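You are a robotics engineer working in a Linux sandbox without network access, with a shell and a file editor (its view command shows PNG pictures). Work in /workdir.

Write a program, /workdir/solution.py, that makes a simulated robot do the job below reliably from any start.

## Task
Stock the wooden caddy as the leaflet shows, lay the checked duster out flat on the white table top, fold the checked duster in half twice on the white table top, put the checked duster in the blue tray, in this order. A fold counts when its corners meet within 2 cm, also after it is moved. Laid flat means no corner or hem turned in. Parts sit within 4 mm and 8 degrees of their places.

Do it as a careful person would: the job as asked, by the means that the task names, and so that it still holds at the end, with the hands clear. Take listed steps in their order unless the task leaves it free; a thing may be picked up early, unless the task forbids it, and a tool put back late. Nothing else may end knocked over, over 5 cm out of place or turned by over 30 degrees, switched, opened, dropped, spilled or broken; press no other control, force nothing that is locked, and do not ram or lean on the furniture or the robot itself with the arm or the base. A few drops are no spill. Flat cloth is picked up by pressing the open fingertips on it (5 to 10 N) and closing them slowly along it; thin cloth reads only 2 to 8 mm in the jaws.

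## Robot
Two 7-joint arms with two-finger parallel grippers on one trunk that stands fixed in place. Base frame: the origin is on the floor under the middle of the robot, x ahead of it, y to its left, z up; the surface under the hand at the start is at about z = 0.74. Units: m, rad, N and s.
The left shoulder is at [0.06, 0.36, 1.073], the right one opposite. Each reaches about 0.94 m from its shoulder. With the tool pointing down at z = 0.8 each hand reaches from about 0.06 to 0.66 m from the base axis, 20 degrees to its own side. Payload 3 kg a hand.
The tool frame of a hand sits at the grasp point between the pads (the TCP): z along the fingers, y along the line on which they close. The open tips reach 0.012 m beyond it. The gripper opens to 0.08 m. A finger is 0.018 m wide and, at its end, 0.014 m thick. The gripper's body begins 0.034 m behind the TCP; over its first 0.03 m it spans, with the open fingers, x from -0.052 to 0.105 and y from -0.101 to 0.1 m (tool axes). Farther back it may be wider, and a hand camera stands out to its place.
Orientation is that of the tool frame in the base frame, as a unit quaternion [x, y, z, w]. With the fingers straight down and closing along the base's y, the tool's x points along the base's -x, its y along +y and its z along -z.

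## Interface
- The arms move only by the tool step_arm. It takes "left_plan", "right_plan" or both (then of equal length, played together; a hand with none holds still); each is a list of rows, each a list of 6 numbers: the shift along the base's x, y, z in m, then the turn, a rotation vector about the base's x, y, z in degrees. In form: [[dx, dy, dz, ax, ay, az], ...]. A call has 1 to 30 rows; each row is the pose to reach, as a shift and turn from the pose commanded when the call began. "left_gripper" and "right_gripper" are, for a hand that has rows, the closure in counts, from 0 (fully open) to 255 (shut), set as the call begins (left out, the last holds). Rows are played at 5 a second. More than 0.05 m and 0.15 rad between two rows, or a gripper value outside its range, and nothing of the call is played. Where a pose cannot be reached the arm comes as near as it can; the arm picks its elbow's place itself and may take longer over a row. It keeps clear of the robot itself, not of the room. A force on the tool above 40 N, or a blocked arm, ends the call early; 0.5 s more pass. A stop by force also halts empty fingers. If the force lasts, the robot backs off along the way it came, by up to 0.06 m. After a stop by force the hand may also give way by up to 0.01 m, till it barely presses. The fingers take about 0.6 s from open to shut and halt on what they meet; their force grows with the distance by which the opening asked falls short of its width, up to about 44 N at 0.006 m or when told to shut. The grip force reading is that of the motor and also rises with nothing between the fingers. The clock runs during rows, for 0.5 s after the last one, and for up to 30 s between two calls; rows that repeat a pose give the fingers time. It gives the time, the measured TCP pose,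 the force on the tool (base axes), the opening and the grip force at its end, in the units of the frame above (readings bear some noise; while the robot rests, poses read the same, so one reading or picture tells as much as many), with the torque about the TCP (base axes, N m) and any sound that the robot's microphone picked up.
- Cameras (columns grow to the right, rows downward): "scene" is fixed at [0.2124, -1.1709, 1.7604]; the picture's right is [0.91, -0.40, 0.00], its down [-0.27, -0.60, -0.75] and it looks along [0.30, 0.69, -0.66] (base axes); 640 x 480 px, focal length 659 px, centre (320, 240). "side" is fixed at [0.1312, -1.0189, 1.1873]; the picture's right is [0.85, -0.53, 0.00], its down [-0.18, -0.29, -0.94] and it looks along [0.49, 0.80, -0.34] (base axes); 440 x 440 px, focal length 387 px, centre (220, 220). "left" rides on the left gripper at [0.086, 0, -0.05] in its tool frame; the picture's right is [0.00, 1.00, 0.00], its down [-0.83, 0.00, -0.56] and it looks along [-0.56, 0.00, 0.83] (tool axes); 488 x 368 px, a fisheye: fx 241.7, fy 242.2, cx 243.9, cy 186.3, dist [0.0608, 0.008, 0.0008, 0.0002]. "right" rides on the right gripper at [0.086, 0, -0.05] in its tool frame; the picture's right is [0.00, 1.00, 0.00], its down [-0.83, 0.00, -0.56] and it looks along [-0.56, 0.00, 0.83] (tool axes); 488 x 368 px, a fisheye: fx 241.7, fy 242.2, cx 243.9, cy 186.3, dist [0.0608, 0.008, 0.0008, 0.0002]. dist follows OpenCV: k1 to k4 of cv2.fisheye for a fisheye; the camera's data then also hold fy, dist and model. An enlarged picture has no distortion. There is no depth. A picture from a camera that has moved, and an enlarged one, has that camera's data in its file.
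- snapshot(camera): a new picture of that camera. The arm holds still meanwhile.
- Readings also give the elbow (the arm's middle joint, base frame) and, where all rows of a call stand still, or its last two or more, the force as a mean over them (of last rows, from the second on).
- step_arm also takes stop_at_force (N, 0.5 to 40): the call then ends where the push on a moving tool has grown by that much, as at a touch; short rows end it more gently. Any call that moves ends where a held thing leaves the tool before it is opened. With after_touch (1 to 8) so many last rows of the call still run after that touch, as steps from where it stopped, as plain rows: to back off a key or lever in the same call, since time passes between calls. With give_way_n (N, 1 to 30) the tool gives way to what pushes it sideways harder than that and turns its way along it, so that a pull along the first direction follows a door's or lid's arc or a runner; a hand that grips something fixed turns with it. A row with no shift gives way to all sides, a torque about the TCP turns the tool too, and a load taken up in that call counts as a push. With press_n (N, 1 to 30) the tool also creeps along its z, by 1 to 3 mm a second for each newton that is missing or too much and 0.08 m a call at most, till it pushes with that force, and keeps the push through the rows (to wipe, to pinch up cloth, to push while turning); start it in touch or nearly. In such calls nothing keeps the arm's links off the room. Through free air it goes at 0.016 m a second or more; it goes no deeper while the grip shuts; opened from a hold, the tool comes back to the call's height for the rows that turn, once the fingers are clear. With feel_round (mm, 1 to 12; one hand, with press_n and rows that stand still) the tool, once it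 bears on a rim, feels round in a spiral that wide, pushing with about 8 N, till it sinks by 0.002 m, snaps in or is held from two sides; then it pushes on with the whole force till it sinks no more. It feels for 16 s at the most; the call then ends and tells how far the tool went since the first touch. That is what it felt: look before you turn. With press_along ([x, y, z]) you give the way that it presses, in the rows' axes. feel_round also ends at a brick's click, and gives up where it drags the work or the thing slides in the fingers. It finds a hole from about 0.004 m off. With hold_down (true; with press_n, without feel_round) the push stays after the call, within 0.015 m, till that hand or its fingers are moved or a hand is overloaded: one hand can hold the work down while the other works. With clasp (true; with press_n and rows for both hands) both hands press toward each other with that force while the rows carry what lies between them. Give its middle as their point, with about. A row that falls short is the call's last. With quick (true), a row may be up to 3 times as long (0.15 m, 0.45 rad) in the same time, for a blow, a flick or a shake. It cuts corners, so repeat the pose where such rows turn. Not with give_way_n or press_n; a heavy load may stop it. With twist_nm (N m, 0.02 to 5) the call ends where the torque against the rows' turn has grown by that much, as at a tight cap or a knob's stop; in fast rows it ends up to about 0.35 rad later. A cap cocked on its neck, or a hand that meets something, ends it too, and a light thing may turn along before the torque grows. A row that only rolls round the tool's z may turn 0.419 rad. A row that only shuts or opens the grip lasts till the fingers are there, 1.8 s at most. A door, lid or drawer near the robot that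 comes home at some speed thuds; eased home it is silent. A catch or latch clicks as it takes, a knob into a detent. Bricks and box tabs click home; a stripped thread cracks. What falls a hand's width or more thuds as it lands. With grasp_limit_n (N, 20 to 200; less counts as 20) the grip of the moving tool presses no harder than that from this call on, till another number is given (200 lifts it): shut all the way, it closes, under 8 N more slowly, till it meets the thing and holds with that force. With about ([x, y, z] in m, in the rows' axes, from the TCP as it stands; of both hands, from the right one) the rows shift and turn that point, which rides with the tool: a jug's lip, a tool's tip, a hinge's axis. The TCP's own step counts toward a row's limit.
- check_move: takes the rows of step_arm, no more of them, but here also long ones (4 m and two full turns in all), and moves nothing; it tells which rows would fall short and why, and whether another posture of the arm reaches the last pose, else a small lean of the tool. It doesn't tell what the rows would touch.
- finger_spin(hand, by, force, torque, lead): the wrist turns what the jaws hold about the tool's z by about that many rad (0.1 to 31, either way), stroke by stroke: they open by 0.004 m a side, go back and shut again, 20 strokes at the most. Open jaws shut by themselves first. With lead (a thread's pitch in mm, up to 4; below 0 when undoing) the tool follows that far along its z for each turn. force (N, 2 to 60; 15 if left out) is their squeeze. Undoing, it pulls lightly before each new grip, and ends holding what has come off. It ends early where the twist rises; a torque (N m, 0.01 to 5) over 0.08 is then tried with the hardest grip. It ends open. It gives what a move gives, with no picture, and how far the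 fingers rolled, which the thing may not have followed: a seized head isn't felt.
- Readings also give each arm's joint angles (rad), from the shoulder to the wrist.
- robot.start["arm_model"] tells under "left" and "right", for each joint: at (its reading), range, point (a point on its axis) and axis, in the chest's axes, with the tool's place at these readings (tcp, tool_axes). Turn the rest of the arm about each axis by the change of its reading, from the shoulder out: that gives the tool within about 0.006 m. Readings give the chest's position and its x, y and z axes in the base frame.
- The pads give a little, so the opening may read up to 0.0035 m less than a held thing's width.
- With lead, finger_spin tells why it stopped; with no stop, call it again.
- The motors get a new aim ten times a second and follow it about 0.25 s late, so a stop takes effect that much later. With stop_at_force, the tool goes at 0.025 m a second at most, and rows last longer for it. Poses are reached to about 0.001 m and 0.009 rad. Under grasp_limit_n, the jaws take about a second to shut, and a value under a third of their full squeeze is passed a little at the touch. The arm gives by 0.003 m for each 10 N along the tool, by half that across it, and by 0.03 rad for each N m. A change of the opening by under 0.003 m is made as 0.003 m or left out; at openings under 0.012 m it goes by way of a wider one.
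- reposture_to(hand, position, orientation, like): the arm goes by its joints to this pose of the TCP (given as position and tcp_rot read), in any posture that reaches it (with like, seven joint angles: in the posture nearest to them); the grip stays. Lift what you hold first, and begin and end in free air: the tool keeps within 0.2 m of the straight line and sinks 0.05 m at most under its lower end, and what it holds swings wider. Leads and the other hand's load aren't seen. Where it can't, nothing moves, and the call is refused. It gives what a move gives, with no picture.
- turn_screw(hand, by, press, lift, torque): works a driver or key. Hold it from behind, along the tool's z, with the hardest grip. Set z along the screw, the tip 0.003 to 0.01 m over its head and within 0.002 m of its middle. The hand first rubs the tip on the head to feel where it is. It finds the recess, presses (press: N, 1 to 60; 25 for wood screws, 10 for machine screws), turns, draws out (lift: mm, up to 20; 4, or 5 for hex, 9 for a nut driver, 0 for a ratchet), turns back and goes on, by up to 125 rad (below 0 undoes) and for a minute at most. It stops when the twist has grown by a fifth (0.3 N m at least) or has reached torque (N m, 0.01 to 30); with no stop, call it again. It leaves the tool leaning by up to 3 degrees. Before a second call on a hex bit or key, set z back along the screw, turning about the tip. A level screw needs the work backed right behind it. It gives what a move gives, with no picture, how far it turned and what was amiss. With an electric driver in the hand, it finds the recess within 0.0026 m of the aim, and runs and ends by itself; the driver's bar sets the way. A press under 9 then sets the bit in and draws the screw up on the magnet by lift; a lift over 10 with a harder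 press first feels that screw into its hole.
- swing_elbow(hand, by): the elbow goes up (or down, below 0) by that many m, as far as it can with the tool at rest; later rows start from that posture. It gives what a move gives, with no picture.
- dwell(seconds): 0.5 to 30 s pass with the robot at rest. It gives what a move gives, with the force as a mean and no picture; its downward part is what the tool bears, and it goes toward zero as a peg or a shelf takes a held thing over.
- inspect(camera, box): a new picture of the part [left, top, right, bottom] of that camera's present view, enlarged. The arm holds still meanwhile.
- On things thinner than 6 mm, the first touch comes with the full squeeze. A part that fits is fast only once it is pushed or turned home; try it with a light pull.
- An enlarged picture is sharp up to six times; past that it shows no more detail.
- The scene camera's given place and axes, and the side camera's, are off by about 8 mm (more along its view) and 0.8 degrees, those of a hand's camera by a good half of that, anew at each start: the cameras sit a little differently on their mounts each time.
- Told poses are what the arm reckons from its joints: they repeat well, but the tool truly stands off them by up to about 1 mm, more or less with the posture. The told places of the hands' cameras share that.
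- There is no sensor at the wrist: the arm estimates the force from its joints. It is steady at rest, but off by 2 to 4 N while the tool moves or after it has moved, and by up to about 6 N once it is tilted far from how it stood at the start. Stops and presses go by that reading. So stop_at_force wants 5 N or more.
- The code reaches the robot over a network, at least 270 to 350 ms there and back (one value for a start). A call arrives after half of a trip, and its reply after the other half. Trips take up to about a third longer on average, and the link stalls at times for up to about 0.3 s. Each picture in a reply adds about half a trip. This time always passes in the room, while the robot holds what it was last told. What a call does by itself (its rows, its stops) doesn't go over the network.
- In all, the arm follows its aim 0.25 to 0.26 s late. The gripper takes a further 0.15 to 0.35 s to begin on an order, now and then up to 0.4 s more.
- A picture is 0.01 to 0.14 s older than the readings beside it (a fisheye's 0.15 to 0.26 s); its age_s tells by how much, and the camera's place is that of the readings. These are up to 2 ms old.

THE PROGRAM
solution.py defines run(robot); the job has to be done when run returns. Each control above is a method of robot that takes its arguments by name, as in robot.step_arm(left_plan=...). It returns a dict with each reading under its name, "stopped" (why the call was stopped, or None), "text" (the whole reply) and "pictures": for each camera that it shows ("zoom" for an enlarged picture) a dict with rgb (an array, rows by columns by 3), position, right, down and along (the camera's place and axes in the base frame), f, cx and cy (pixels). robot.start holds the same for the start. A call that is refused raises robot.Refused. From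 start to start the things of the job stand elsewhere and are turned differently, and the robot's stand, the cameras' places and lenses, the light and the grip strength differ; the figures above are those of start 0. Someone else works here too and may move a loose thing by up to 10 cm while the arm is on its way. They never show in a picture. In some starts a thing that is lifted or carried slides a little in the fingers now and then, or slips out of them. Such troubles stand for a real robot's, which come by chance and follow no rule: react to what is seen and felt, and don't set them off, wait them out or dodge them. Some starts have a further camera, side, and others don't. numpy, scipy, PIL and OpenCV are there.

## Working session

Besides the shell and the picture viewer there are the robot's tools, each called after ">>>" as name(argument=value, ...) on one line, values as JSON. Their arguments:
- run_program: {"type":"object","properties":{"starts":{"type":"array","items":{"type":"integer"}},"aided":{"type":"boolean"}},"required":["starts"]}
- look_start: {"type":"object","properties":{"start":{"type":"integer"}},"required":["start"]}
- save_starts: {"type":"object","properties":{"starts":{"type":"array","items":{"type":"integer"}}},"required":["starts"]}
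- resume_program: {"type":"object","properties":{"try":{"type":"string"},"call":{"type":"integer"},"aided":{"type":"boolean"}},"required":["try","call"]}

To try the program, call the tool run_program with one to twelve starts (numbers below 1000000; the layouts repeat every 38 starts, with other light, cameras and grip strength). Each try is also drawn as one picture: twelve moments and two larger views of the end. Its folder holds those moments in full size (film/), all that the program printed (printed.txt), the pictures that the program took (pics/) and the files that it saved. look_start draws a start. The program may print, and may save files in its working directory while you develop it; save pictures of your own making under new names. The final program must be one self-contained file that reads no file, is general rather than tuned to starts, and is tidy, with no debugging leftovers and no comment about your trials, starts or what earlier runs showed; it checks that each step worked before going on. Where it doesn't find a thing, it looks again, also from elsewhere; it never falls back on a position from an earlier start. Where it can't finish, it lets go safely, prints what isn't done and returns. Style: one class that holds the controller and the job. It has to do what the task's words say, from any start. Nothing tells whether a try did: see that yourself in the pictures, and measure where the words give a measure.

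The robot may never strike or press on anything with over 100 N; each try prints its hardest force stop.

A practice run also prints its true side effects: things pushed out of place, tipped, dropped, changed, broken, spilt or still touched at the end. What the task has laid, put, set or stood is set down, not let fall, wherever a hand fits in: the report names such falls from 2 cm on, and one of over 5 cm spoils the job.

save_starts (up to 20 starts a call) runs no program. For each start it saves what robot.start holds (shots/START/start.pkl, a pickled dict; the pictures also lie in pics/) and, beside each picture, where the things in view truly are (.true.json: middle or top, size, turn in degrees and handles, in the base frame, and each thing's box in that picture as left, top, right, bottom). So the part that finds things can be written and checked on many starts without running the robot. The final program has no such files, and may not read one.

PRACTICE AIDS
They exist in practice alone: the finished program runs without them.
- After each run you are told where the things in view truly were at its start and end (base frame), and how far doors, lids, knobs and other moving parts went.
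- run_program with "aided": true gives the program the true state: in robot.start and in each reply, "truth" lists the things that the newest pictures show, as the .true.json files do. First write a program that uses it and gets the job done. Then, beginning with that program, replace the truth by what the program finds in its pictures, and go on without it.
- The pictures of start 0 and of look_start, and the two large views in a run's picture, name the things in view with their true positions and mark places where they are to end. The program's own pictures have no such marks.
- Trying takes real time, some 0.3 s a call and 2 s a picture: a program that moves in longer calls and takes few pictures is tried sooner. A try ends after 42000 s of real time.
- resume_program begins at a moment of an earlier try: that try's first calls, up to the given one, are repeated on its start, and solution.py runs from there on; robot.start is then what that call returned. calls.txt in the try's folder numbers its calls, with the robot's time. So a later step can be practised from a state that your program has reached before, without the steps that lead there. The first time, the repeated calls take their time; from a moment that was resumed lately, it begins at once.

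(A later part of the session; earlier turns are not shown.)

```bash
cd /workdir && wc -l src/*.py dev/hook.py dev/f5.py && cat src/a_head.py src/b_geometry.py src/k_run.py dev/f5.py dev/hook.py
```

```text
    86 src/a_head.py
   565 src/b_geometry.py
   343 src/c_control.py
   252 src/d_see.py
   255 src/e_parts.py
   273 src/f_stock.py
    62 src/g_look.py
   198 src/h_cloth.py
   129 src/i_flat.py
   274 src/j_fold.py
    42 src/k_run.py
   107 dev/hook.py
    16 dev/f5.py
  2602 total
"""Stock the caddy, lay the duster flat, fold it twice and put it in the tray.

Lengths are in metres and angles in radians, in the base frame unless said
otherwise. A pose is a 4 x 4 matrix; a place on the table is (x, y, yaw).
"""
import itertools
from collections import namedtuple
from contextlib import suppress

import cv2
import numpy as np
from scipy import ndimage
from scipy.optimize import least_squares
from scipy.spatial.transform import Rotation

HANDS = ("left", "right")
OTHER = {"left": "right", "right": "left"}
SIDE = {"left": 1.0, "right": -1.0}
FULL_OPEN = 0.08
CAMERA_SEAT = np.array([0.086, 0.0, -0.05])
STAND_HALF = np.array([0.165, 0.51])
COLUMN_RADIUS = 0.1

TABLE_Z = 0.74
TABLE_HALF = np.array([0.352, 0.685])
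WALL_GAP = 0.0
TRAY_HALF = np.array([0.145, 0.1175])
TRAY_HEIGHT = 0.035
TRAY_FLOOR = 0.004
LEAFLET_HALF_WIDTH = 0.21
LEAFLET_HEIGHT = 0.265
LEAFLET_SETBACK = 0.096
LEAFLET_DEPTH = 0.193

HUES = {"red": 2, "amber": 32, "yellow": 49, "green": 141, "blue": 221}
BOARD_HALF = np.array([0.066, 0.126])
BOARD_Z = TABLE_Z + 0.018
PEG_RADIUS, PEG_Z, DISC_RADIUS = 0.005, TABLE_Z + 0.07, 0.026
HOLE_RADIUS, HOLE_Z, DOT_RADIUS, DOT_X = 0.0173, TABLE_Z + 0.006, 0.0063, -0.056
POST_RADIUS, POST_Z, POST_XY = 0.014, TABLE_Z + 0.08, (-0.031, -0.088)
CARRY_Z = POST_Z + 0.02
JAW_PLAY = 0.011
SPINS = np.radians(np.arange(0, 360, 10))

DUSTER_HALF = np.array([0.207, 0.157])
FOLDED_HALF, QUARTER_HALF = DUSTER_HALF[::-1] / [1, 2], DUSTER_HALF[::-1] / 2
CHECK = 0.0356
HEM_STRIPE = 0.0055
HEAP_Z = TABLE_Z + 0.07
PINCH_Z = TABLE_Z + 0.014
THINNEST, DOUBLE, FOURFOLD = 0.0012, 0.00215, 0.003
SLIDE_SPAN, TIP_SPAN = 0.02, 0.042
RETRY_SPANS = (TIP_SPAN, 0.07, 0.052, FULL_OPEN)
INSET = 0.031
NARROWEST = 0.16
LONGEST_HANG = 0.5
DRAG = 0.06
EDGE_GAP = 0.035
PRESS_REACH, FOLD_REACH = 0.36, 0.77
HOVER = 0.08
OVERHANG = 0.0105
SIDESTEPS = 0.03 * np.array(sorted(range(-6, 7), key=abs))
HOOK_TILT, HOOK_INSET, HOOK_DEPTH = 0.25, 0.02, 0.02
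# How far inside the table's edge and how high over it the open hand goes, as its outer finger lifts a hem.
HOOK_TRACK = ((0.008, 0.07), (0.008, 0.0065), (0.028, 0.0065), (0.035, 0.0115), (0.035, 0.025),
              *np.linspace((0.029, 0.0235), (0.009, 0.018), 4))

# A round part: its radius, the radius of its bore, its height, its outer rims as (radius, height),
# how high over its foot it is gripped, and the height at which it enters its seat.
Shape = namedtuple("Shape", "name radius bore height rims grip mouth")
SPOOL = Shape("spool", 0.022, 0.0058, 0.044, ((0.022, 0.0), (0.022, 0.044)), 0.033, PEG_Z)
POT = Shape("pot", 0.018, 0.0, 0.048, ((0.016, 0.002), (0.018, 0.039), (0.018, 0.048)), 0.041, BOARD_Z)
ROLL = Shape("tape roll", 0.027, 0.017, 0.019, ((0.027, 0.0), (0.027, 0.019)), 0.02, POST_Z)

# A part: where its foot is and which way its axis points. The leaflet's steps give that in the caddy's frame.
Part = namedtuple("Part", "colour shape spot axis", defaults=[(0.0, 0.0, 1.0)])
STOCK = (Part("green", SPOOL, (0.036, -0.093, BOARD_Z)), Part("yellow", SPOOL, (0.036, -0.031, BOARD_Z)),
         Part("red", SPOOL, (0.036, 0.031, BOARD_Z)), Part("white", SPOOL, (0.036, 0.093, BOARD_Z)),
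         Part("yellow", POT, (-0.028, -0.019, HOLE_Z)), Part("red", POT, (-0.028, 0.037, HOLE_Z)),
         Part("blue", POT, (-0.028, 0.093, HOLE_Z)),
         *(Part("amber", ROLL, (*POST_XY, BOARD_Z + below * ROLL.height)) for below in range(3)))

# A way to take cloth: how much it promises, the two spots to pinch, how far it will hang, and whether nearly open.
Hold = namedtuple("Hold", "merit spots hang opened")


def unit(vector):
    """The vector (or each vector of an array) scaled to length one."""
    vector = np.asarray(vector, float)
    return vector / np.maximum(np.linalg.norm(vector, axis=-1, keepdims=True), 1e-12)


def length(vector):
    """The length of a vector, or of each vector of an array."""
    return np.linalg.norm(vector, axis=-1)


def heading(angle):
    """The level unit vector of a yaw angle."""
    return np.stack([np.cos(angle), np.sin(angle)], -1)


def bearing(vector):
    """The yaw angle of a level vector."""
    vector = np.asarray(vector)
    return np.arctan2(vector[..., 1], vector[..., 0])


def leftward(vector):
    """A level vector turned by a quarter turn to the left."""
    return np.stack([-vector[..., 1], vector[..., 0]], -1)


def wrap(angle):
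    """The angle brought into -pi to pi."""
    return (angle + np.pi) % (2 * np.pi) - np.pi


def at_height(xy, z):
    """Level points with a height added."""
    xy = np.asarray(xy, float)[..., :2]
    return np.concatenate([xy, np.broadcast_to(z, xy.shape[:-1])[..., None]], -1)


def to_base(place, points):
    """Points given in the frame of a place (or of many places), in the base frame."""
    place, points = np.asarray(place, float), np.asarray(points, float)
    ahead = heading(place[..., 2])
    xy = place[..., :2] + points[..., :1] * ahead + points[..., 1:2] * leftward(ahead)
    return xy if points.shape[-1] == 2 else at_height(xy, points[..., 2])


def to_local(place, points):
    """Level points of the base frame, in the frame of a place."""
    place = np.asarray(place, float)
    offset, ahead = np.asarray(points)[..., :2] - place[..., :2], heading(place[..., 2])
    return np.stack([(offset * ahead).sum(-1), (offset * leftward(ahead)).sum(-1)], -1)


def within(place, half, points):
    """Which points lie over the rectangle of these half sides at a place."""
    return (np.abs(to_local(place, points)) < half).all(-1)


def rigid(rotation, position):
    """The pose with this rotation matrix and position."""
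    result = np.eye(4)
    result[:3, :3], result[:3, 3] = rotation, position
    return result


def upright(position, yaw=0.0):
    """The pose at a position that is only turned about the vertical."""
    return rigid(Rotation.from_rotvec([0.0, 0.0, yaw]).as_matrix(), position)


def transform(frame, points):
    """Points carried along by a pose."""
    return np.asarray(points) @ frame[:3, :3].T + frame[:3, 3]


def tool_pose(position, yaw=0.0, lean=(0.0, 0.0)):
    """A hand with its fingers down, its camera facing yaw and its jaws closing across that.

    lean is a level vector: the fingers point that way, tilted by its length.
    """
    tilt = Rotation.from_rotvec([lean[1], -lean[0], 0.0]) * Rotation.from_rotvec([0.0, 0.0, yaw])
    return rigid(tilt.as_matrix() @ np.diag([-1.0, 1.0, -1.0]), position)


def camera_pose(eye, yaw, lean):
    """The tool pose, turned as in tool_pose, that has the hand's camera at eye."""
    pose = tool_pose(eye, yaw, lean)
    return rigid(pose[:3, :3], transform(pose, -CAMERA_SEAT))


def shifted(pose, up=0.0, level=(0.0, 0.0)):
    """The pose moved upward and along a level vector."""
    return rigid(pose[:3, :3], pose[:3, 3] + [level[0], level[1], up])


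def turn_between(first, second):
    """The rotation vectors that take the first poses' axes to the second's."""
    change = second[..., :3, :3] @ np.swapaxes(first[..., :3, :3], -1, -2)
    return Rotation.from_matrix(change.reshape(-1, 3, 3)).as_rotvec().reshape(change.shape[:-1])


def subdivide(paths, step, swing):
    """Paths (per hand: alternatives x waypoints) cut into short moves that keep in step."""
    pieces = {hand: [path[:, :1]] for hand, path in paths.items()}
    for k in range(1, next(iter(paths.values())).shape[1]):
        legs = {hand: (path[:, k, :3, 3] - path[:, k - 1, :3, 3], turn_between(path[:, k - 1], path[:, k]))
                for hand, path in paths.items()}
        count = 1 + int(max(max(length(shift).max() / step, length(turn).max() / swing)
                            for shift, turn in legs.values()))
        for hand, (shift, turn) in legs.items():
            for share in np.arange(1, count + 1) / count:
                poses = paths[hand][:, k - 1].copy()
                poses[:, :3, :3] = Rotation.from_rotvec(share * turn).as_matrix() @ poses[:, :3, :3]
                poses[:, :3, 3] += share * shift
                pieces[hand].append(poses[:, None])
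    return {hand: np.concatenate(poses, 1) for hand, poses in pieces.items()}


def block(place, half, top, radius=0.0):
    """An obstacle: a box with rounded upright edges that stands on the floor."""
    return np.array([*place, *half, radius, top], float)


def side_gap(obstacle, points):
    """The level distance of points from an obstacle, below zero inside it."""
    beyond = np.abs(to_local(obstacle[:3], points)) - obstacle[3:5]
    return length(np.maximum(beyond, 0)) + np.minimum(beyond.max(-1), 0) - obstacle[5]


def gap(obstacles, points):
    """The distance of points from the nearest obstacle, below zero inside one."""
    least = np.full(points.shape[:-1], 1.0)
    for obstacle in obstacles:
        near = points[..., 2] < obstacle[6] + 0.12
        aside, above = side_gap(obstacle, points[near]), points[near][:, 2] - obstacle[6]
        distance = np.hypot(np.maximum(aside, 0), np.maximum(above, 0)) + np.minimum(np.maximum(aside, above), 0)
        least[near] = np.minimum(least[near], distance)
    return least


def rectangle(half):
    """The corners of a rectangle about the origin, anticlockwise."""
    return np.array([[1, 1], [-1, 1], [-1, -1], [1, -1]]) * np.asarray(half, float)


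def along_sides(corners, count=24):
    """Points spread over the sides of a polygon: the first of each side, then the second, and so on."""
    return np.concatenate(np.linspace(corners, np.roll(corners, -1, 0), count))


def grid(*axes):
    """All combinations of the values on the axes, one a row."""
    return np.stack(np.meshgrid(*axes, indexing="ij"), -1).reshape(-1, len(axes))


def project(view, points):
    """The pixels at which a view shows points."""
    local = (np.asarray(points) - view["frame"][:3, 3]) @ view["frame"][:3, :3]
    if view["dist"] is None:
        scale = 1 / np.maximum(local[..., 2], 1e-4)
    else:
        radius = np.maximum(np.hypot(local[..., 0], local[..., 1]), 1e-9)
        angle = np.arctan2(radius, local[..., 2])
        scale = angle * np.polyval([*view["dist"][::-1], 1.0], angle ** 2) / radius
    return view["centre"] + view["focal"] * local[..., :2] * scale[..., None]


def sight_lines(view, pixels):
    """The directions in which a view's pixels look."""
    flat = (np.asarray(pixels, float) - view["centre"]) / view["focal"]
    if view["dist"] is None:
        local = unit(at_height(flat, 1.0))
    else:
        angles = np.linspace(0, 1.6, 800)
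        angle = np.interp(length(flat), angles * np.polyval([*view["dist"][::-1], 1.0], angles ** 2), angles)
        local = at_height(unit(flat) * np.sin(angle)[..., None], np.cos(angle))
    return local @ view["frame"][:3, :3].T


def ground(view):
    """Where the sight line of each pixel of a view meets the plane of the table."""
    rows, columns = view["image"].shape[:2]
    lines = sight_lines(view, np.stack(np.meshgrid(np.arange(columns), np.arange(rows)), -1))
    eye = view["frame"][:3, 3]
    return eye + lines * (TABLE_Z - eye[2]) / np.minimum(lines[..., 2:], -0.01)


def sample(view, points, image=None):
    """What a view (or an image made of it) shows at points; NaN where they are hidden."""
    image = view["image"] if image is None else image
    pixels = project(view, points).astype(np.float32)
    count = pixels.size // 2
    rows = np.resize(pixels, (count // 1024 + 1, 1024, 2))
    values = cv2.remap(image, rows, None, cv2.INTER_LINEAR, borderValue=(np.nan,) * 4)
    return values.reshape(-1, *image.shape[2:])[:count].reshape(*pixels.shape[:-1], *image.shape[2:])


def level_grid(centre, reach, step, z):
    """A square raster of points about a centre; columns run along x and rows along y."""
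    ticks = np.arange(-round(reach / step), round(reach / step) + 1) * step
    return at_height(np.stack(np.meshgrid(ticks, ticks), -1) + np.asarray(centre)[:2], z)


def lightness(image):
    """High on the table and on most things on it, low on the green walls and the dark floor."""
    red, green, blue = np.moveaxis(np.log(image + 8), -1, 0)
    return np.maximum(red, blue) - 5 * np.clip(np.minimum(green - red, 3 * (green - blue)), 0, 0.2)


def blueness(image):
    """High on what is blue."""
    return 2 * np.clip(np.log((image[..., 2] + 8) / (image[..., :2].max(-1) + 8)), 0, 0.5)


def tint(image, colour):
    """From 0 to 1: how clearly each pixel has a colour. White stands for any light grey."""
    hue, saturation, value = np.moveaxis(cv2.cvtColor(np.nan_to_num(image), cv2.COLOR_RGB2HSV), -1, 0)
    if colour == "white":
        share = np.clip((0.25 - saturation) / 0.1, 0, 1) * np.clip((value - 70) / 40, 0, 1)
    else:
        least = 0.25 if colour == "amber" else 0.35
        off = np.abs((hue - HUES[colour] + 180) % 360 - 180)
        share = np.clip((saturation - least) / 0.15, 0, 1) * np.clip((11 - off) / 4, 0, 1) * (value > 25)
    return np.where(np.isfinite(image[..., 0]), share, np.nan).astype(np.float32)


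def redness(image):
    """High on what is red or pink, as three in four of the duster's checks are; about zero on the table."""
    red, green, blue = np.moveaxis(np.log(image + 8), -1, 0)
    return red - green - np.abs(green - blue)


def reddish(image):
    """From 0 to 1: how clearly each pixel is red or pink, as three in four of the duster's checks are."""
    red, green, blue = np.moveaxis(np.log(image + 8), -1, 0)
    return np.clip((red - green - 1.5 * np.abs(green - blue) - 0.05) / 0.08, 0, 1)


def disc(radius):
    """A round brush of a radius in pixels."""
    return cv2.getStructuringElement(cv2.MORPH_ELLIPSE, (2 * radius + 1,) * 2)


def largest_patch(mask, reach):
    """The rows and columns of the border of a mask's largest patch, gaps of a reach (in pixels) closed."""
    borders, _ = cv2.findContours(cv2.morphologyEx(mask, cv2.MORPH_CLOSE, disc(reach)), cv2.RETR_EXTERNAL,
                                  cv2.CHAIN_APPROX_NONE)
    return tuple(max(borders, key=cv2.contourArea, default=np.zeros((0, 1, 2), int))[::-1, 0, ::-1].T)


def evenly(loop, step):
    """Points a step apart along a closed line, slightly smoothed."""
    loop = ndimage.gaussian_filter1d(loop, 1.5, axis=0, mode="wrap")
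    loop = np.vstack([loop, loop[:1]])
    run = np.r_[0.0, np.cumsum(length(np.diff(loop, axis=0)))]
    return np.transpose([np.interp(np.arange(0, run[-1], step), run, axis) for axis in loop.T])


def hull_line(outline):
    """The outline with its bays bridged."""
    hull = outline[cv2.convexHull(np.float32(outline), returnPoints=False)[:, 0]]
    return np.vstack([np.linspace(start, end, 1 + int(length(end - start) / 0.002), endpoint=False)
                      for start, end in zip(hull, np.roll(hull, -1, 0))])
< truncated lines 365-576 >
...r points in hulls:
        pixels = np.clip(np.round(project(view, points)), -5000, 5000).astype(np.int32)
        cv2.fillConvexPoly(mask, cv2.convexHull(pixels), 1)
    return mask > 0


def outline_match(views, silhouettes, parts):
    """Up to 1 for each of many parts: how well its outlines fill the silhouettes of views."""
    total, hulls = np.zeros(len(parts.spot)), hull_of(parts, 0.0)
    for view, layer in zip(views, silhouettes):
        for k, outline in enumerate(np.int32(4 * project(view, hulls) - 6)):
            mask = cv2.fillConvexPoly(np.zeros(layer.shape, np.uint8), cv2.convexHull(outline), 1, shift=4)
            total[k] += layer[mask > 0].sum()
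    return total / max(sum(layer[layer > 0].sum() for layer in silhouettes), 1)


def edge_ways(image):
    """At each pixel, a vector at twice the angle of the edges about it, and as long (up to 1) as they are clear."""
    down, right = np.gradient(cv2.GaussianBlur(np.log(image.mean(-1) + 20), (0, 0), 2))
    down, right = (slope - cv2.GaussianBlur(slope, (0, 0), 6) for slope in (down, right))
    sums = cv2.GaussianBlur(np.dstack([down ** 2 - right ** 2, -2 * down * right, down ** 2 + right ** 2]), (0, 0), 2)
    return np.nan_to_num(sums[..., :2] / (sums[..., 2:] + 2e-5))


def ridge_match(views, ways, spools):
    """Up to 1 for each of many spools: how well its ridges, rims and bore run along the edges of views."""
    strokes = np.vstack([rim([0, 0, up], SPOOL.radius - 0.002, 20) for up in np.linspace(0.003, 0.041, 7)])
    normals = at_height(unit(strokes[:, 0, :2]), 0.0)
    for up, radius in itertools.product((0.0, SPOOL.height), (SPOOL.radius, SPOOL.bore)):
        strokes = np.vstack([strokes, rim([0, 0, up], radius, 20)])
        normals = np.vstack([normals, np.tile([0.0, 0.0, np.sign(up - 0.01)], (20, 1))])
    pose, total, weight = pose_of(spools), 0.0, 0.0
    strokes = np.einsum("nij,mkj->nmki", pose[:, :3, :3], strokes) + pose[:, None, None, :3, 3]
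    normals = np.einsum("nij,mj->nmi", pose[:, :3, :3], normals)
    for view, layer in zip(views, ways):
        facing = np.clip(3 * (unit(view["frame"][:3, 3] - strokes[:, :, 0]) * normals).sum(-1), 0, 1)
        doubled = heading(2 * bearing(np.diff(project(view, strokes), axis=2)[:, :, 0]))
        total += (facing * np.nansum(sample(view, strokes[:, :, 0], layer) * doubled, -1)).sum(1)
        weight += facing.sum(1)
    return total / weight


def best_place(rate, places, step, finest, size):
    """Search from places, about step apart, for the one that rate(places, step) likes best.

    rate gives a row of marks for each place. Gives the place and its marks.
    """
    while True:
        marks = rate(places, step)
        order = np.argsort(-marks.sum(1))
        if step < finest:
            return places[order[0]], marks[order[0]]
        step /= 1.6
        nearby = grid(*[np.linspace(-step, step, 4)] * 3) / [1, 1, size]
        places = (places[order[:16], None] + nearby).reshape(-1, 3)


def fit_edges(view, strokes, pose, freedom, reaches=(6, 4, 2.5, 2)):
    """Move a body till its edges, given as strokes in its own frame, lie on those of a view.

    freedom tells how far it may shift along and turn about its own axes; reaches are in pixels.
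    Gives its pose and the share of the strokes in sight that lie on an edge.
    """
    image, free = view["image"] - 0.55 * view["image"].mean(-1, keepdims=True), np.flatnonzero(freedom)

    def posed(amounts):
        change = np.zeros(6)
        change[free] = amounts * np.asarray(freedom)[free]
        return pose @ rigid(Rotation.from_rotvec(change[3:]).as_matrix(), change[:3])

    def misses(amounts, points, edges, normals):
        return np.r_[((project(view, transform(posed(amounts), points)) - edges) * normals).sum(1), 0.3 * amounts]

    amounts = np.zeros(len(free))
    for reach in reaches:
        pixels, ticks = project(view, transform(posed(amounts), strokes)), np.arange(-reach, reach + 0.1, 0.25)
        normals = unit(leftward(pixels[:, 1] - pixels[:, 0]))
        ahead, behind = (cv2.remap(image, np.float32(pixels[:, :1] + (ticks + way)[:, None] * normals[:, None]),
                                   None, cv2.INTER_LINEAR, borderValue=(np.nan,) * 4) for way in (1.0, -1.0))
        steps = length(ahead - behind)
        seen, steps = np.isfinite(steps).all(1), np.nan_to_num(steps)
        peaks = ticks[steps.argmax(1)]
        weights = np.maximum(steps - 0.7 * steps.max(1, keepdims=True), 0) * (np.abs(ticks - peaks[:, None]) < 1.6)
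        edges = pixels[:, 0] + (weights @ ticks / (weights.sum(1) + 1e-9))[:, None] * normals
        clear = seen & (steps.max(1) > 3.5) & (np.abs(peaks) < reach)
        best = least_squares(misses, amounts, args=(strokes[clear, 0], edges[clear], normals[clear]),
                             loss="cauchy", f_scale=reach / 8, max_nfev=20)
        amounts = best.x
    return posed(amounts), (np.abs(best.fun[:clear.sum()]) < 0.7).sum() / max(seen.sum(), 0.3 * len(strokes))



    # ------------------------------------------------------------ the job

    def stock_caddy(self):
        """Seat all the parts, in the leaflet's order."""
        self.get_bearings()
        for step in STOCK:
            try:
                self.stock_part(step)
            except RuntimeError as trouble:
                raise RuntimeError(f"the {step.colour} {step.shape.name}: {trouble}") from trouble

    def put_duster_away(self):
        """Lay the duster flat, fold it twice and stow it, the tray being drawn aside. After a mishap all is done anew."""
        for slack in 0.001 * np.arange(6):
            self.drag_tray(self.on_table([-0.15], [-0.54], [0.0])[0])
            self.lay_flat()
            print("STAGE flat")
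            try:
                self.fold(DUSTER_HALF, THINNEST, -0.002)
                self.fold(FOLDED_HALF, DOUBLE)
                self.check_folds(slack)
                self.stow()
                if not within(self.tray, TRAY_HALF + 0.005, self.check_folds(slack + 0.001)).all():
                    raise RuntimeError("it does not lie in the tray")
                print("STAGE stowed", spread(TC(self)) if self.truth else 0)
                return
            except RuntimeError as trouble:
                print(f"Trouble with the duster: {trouble}")
                self.put_down()
        raise RuntimeError("it would not stay folded")

    def tidy_duster(self):
        """Put the duster away in the tray, and draw that back to where it stood."""
        self.duster, self.heap = self.duster if self.heap else self.work_spot(), []
        self.see_tray()
        home = self.home = self.tray
        try:
            self.put_duster_away()
        finally:
            self.drag_tray(home)
        print("STAGE home", spread(TC(self)) if self.truth else 0)
class Enough(BaseException): pass
def run(robot):
    job=setup(robot); note=job.note_duster; job.rounds=30; job.draw=0
    def counted(*a):
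        note(*a)
        if time.time()-job.t0>3600 and not job.folded or job.ndust>70: job.drag_tray=lambda g:None; raise Enough
    job.note_duster=counted
    try:
        try: job.stock_caddy(); print('STAGE stocked',job.ncall)
        except RuntimeError as e: print('STAGE stock FAILED',e); dump('stocked',state(job)); raise Enough
        dump('stocked',state(job))
        job.tidy_duster()
        for h in HANDS: job.park(h)
    except Enough: pass
    except Exception: traceback.print_exc(file=sys.stdout)
    dump('state',state(job))
import sys, time, pickle, traceback
def setup(robot):
    sys.stdout=open('log.txt','w',buffering=1); np.set_printoptions(precision=4,suppress=True,linewidth=200)
    job=Job(robot); job.t0=time.time(); job.ncall=0; job.truth={}
    order=job.order
    def logged(control,**a):
        r=order(control,**a); job.ncall+=1
        for t in r.get('truth') or []:
            o=job.truth.get(t['name']); job.truth[t['name']]=t
            if o and 'centre' in t and 'tape' not in t['name'] and length(np.subtract(o['centre'],t['centre']))>0.012 and max(o['centre'][2],t['centre'][2])<(0.8 if 'leaf' not in t['name'] else 2): print('  MOVED',t['name'],o['centre'],t['centre'],o.get('yaw'),t.get('yaw'),'tilt',t.get('tilt'))
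        if r.get('truth'): job.truths=r['truth']
        H=[h for h in HANDS if h+'_plan' in a or a.get('hand')==h]
        print('#%d %.1f/%.0f'%(job.ncall,job.readings['t'],time.time()-job.t0),control[:4],a.get('camera',''),*[f"{h[0]} n{len(a.get(h+'_plan',[]))} p{job.readings[h+'_position']} f{job.readings[h+'_contact_force']} w{job.opening(h)}" for h in H],
              'dq %.2f'%np.abs(job.joints(a['hand'])-a['like']).max() if 'like' in a else '',*[k for k in a if k in('press_n','stop_at_force','feel_round')],r.get('stopped') or '')
        return r
    job.order=logged
    def note_held(view,held,step):
        c=transform(view['tool']@held,[0,0,step.shape.height/2]); T=[t for t in getattr(job,'truths',[]) if step.shape.name in t['name'] and step.colour in t['name']]
        if T:
            t=min(T,key=lambda t:length(t['centre']-c)); d=(t['centre']-c)@(view['tool']@held)[:3,:3]
            if length(d)>0.003 or t['tilt']>3:
                print('  SLID',d*1000,t['tilt']); job.saved.setdefault('slid',[]).append((view,held,step[0],step[1][0],t))
    def note_trouble(step):
        job.order('snapshot',camera='scene')
        print('  TRUTH',[(t['centre'],t['tilt']) for t in getattr(job,'truths',[]) if step.shape.name in t['name'] and step.colour in t['name']])
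    def note_stray(views,step,spot):
        T=[t for t in getattr(job,'truths',[]) if step.shape.name in t['name'] and step.colour in t['name']]
        print('  STRAY TRUTH',[(t['centre'],t['tilt']) for t in T]); job.nstray=getattr(job,'nstray',0)+1
        dump('stray%d'%job.nstray,dict(views=views,step=STOCK.index(step),spot=spot,truth=T,state=state(job),wide=getattr(job,'wide',None)))
    spots=job.stray_spots
    def stray_spots(views,colour): job.wide=views; return spots(views,colour)
    job.stray_spots=stray_spots
    def note_duster(views,outline):
        job.ndust=getattr(job,'ndust',0)+1; d=job.truth.get('checked duster')
        if d: D=np.array(d['own_corners']); print('  DUSTER',job.ndust,D[:,:2].tolist(),'adj',np.round(length(D-np.roll(D,-1,0))*1000),d['top_z'],d['lies_open'])
        dump('dust%02d'%job.ndust,dict(views=[{k:v for k,v in w.items() if k!='whole'} for w in views],outline=outline,truth=d,state=state(job),call=job.ncall))
    def note_fold(tag,plan):
        if not job.truth or tag=='drawn': return
        for h in HANDS if tag in('shut','over') else ['right'] if tag=='drawn' else []: job.order('inspect',camera=h,box=[144,130,344,330])
        if tag=='end': return
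        F=np.array([*to_base(job.table,[-TABLE_HALF[0],0]),job.table[2]]); D=TC(job); X=np.c_[to_local(F,D),D[:,2]-TABLE_Z]*1000
        if tag=='start': job.corder=np.lexsort((-X[:,1],X[:,0]>100)); job.cmid=X[:,1].mean()
        print('  P',tag,np.round(X[job.corder]-[0,job.cmid,0]).astype(int).tolist(),*['%s %s w%.1f'%(h[0],np.round(np.r_[to_local(F,job.pose(h)[:3,3]),job.pose(h)[2,3]-PINCH_Z]*1000-[0,job.cmid,0]),job.opening(h)*1000) for h in HANDS],'draw %d'%(1000*job.draw))
    job.note_fold=note_fold; job.span,job.press=0.07,10; job.rounds=10
    job.note_duster=note_duster; job.note_hang=job.note_action=lambda:None
    job.note_stray=note_stray; job.note_held=note_held; job.note_trouble=note_trouble
    return job
def pack(x):
    if isinstance(x,dict): return {k:(v.astype(np.float16) if k in('image','whole') else pack(v)) for k,v in x.items()}
    if isinstance(x,(list,tuple)): return [pack(v) for v in x]
    return x
def dump(name,x): pickle.dump(pack(x),open(name+'.pkl','wb'))
def state(j):
    d={k:getattr(j,k,None) for k in ('table','tray','leaflet','caddy','heap','duster','home','mount','gains','rest','arms')}
    d['loose']=[(p.colour,p.shape.name,p.spot,p.axis) for p in j.loose]; d['seated']=[STOCK.index(p) for p in j.seated]; return d
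def restore(j,d):
    SH={s.name:s for s in (SPOOL,POT,ROLL)}
    for k,v in d.items(): setattr(j,k,v)
    j.loose=[Part(c,SH[n],np.array(s),np.array(a)) for c,n,s,a in d['loose']]; j.seated=[STOCK[i] for i in d['seated']]
def resume(robot):
    import base64
    st=robot.start
    if 'left_position' not in st: st=dict(st,**robot.dwell(seconds=0.5))
    S=pickle.loads(base64.b64decode(STATES)); key=min(S,key=lambda k:np.abs(np.r_[st['left_position'],st['right_position']]-k).sum())
    Job.arm_model=lambda s,h:S[key]['arms'][h]
    class R:
        start=st
        def __getattr__(s,k): return getattr(robot,k)
    job=setup(R()); restore(job,S[key]); return job
def duster(job,cam='scene'):
    job.order('snapshot',camera=cam); d=job.truth['checked duster']; print('   duster',d['own_corners'],d['top_z'],d['lies_open']); return np.array(d['own_corners'])
def spread(C): return length(C[:,None]-C).max()
def layers(job,yaw,tag):
    job.order('snapshot',camera='scene'); d=job.truth['checked duster']; D=np.array(d['own_corners']); R=np.c_[to_local([*D.mean(0)[:2],yaw],D),D[:,2]-D[:,2].mean()]
    print('  L',tag,np.round(R*1000).astype(int).tolist(),'adj',np.round(length(D-np.roll(D,-1,0))*1000),'max %.0f'%(1000*spread(D)),d['top_z'],d['lies_open']); return D
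def watch(job,zoom=None):
    order=job.order
    def watched(control,**a):
        r=order(control,**a)
        if control=='step_arm':
            l,q=job.pose('left')[:3,3],job.pose('right')[:3,3]
            if zoom:
                for h in HANDS: order('inspect',camera=h,box=zoom)
            else: order('snapshot',camera='scene')
            d=job.truth['checked duster']; D=np.array(d['own_corners'])
            print('  W%d'%job.ncall,np.round(np.c_[to_local([*(l+q)[:2]/2,bearing(-leftward((l-q)[:2]))],D),D[:,2]-l[2]]*1000).astype(int).tolist(),d['top_z'],'z%.3f'%l[2],[job.opening(h) for h in HANDS])
        return r
    job.order=watched
def shot(job,size=0.25,cams=('scene',)):
    c=np.mean([job.pose(h)[:3,3] for h in HANDS if job.pose(h)[2,3]<1.0 or job.opening(h)<0.02] or [at_height(job.duster,0.8)],0)-[0,0,0.05]
    for cam in cams:
        if cam not in job.saved: job.saved[cam]=job.look(cam)
        v=job.saved[cam]; half=size*v['focal'][0]/length(c-v['frame'][:3,3])
        Job.order(job,'inspect',camera=cam,box=np.round(np.clip(project(v,c)+[[-half],[half]],0,v['image'].shape[1::-1])).astype(int).ravel().tolist())
def film(job,size=0.22,cams=('scene',)):
    order=job.order
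    def filmed(control,**a):
        r=order(control,**a)
        if control=='step_arm': shot(job,size,cams)
        return r
    job.order=filmed
def TC(job): return np.array(job.truth['checked duster']['own_corners'])
def ACW(job):
    D=TC(job)[:,:2]; return D if leftward(D[1]-D[0])@(D[2]-D[1])>0 else D[::-1]
def close(job,p,yaw,h=0.2,slant=0.8,r=0.1):
    v=job.look_at(np.array(p[:2]),h,slant=slant,yaw=yaw)
    if v is not None: job.enlarge(v,at_height(p[:2],TABLE_Z),r)
```

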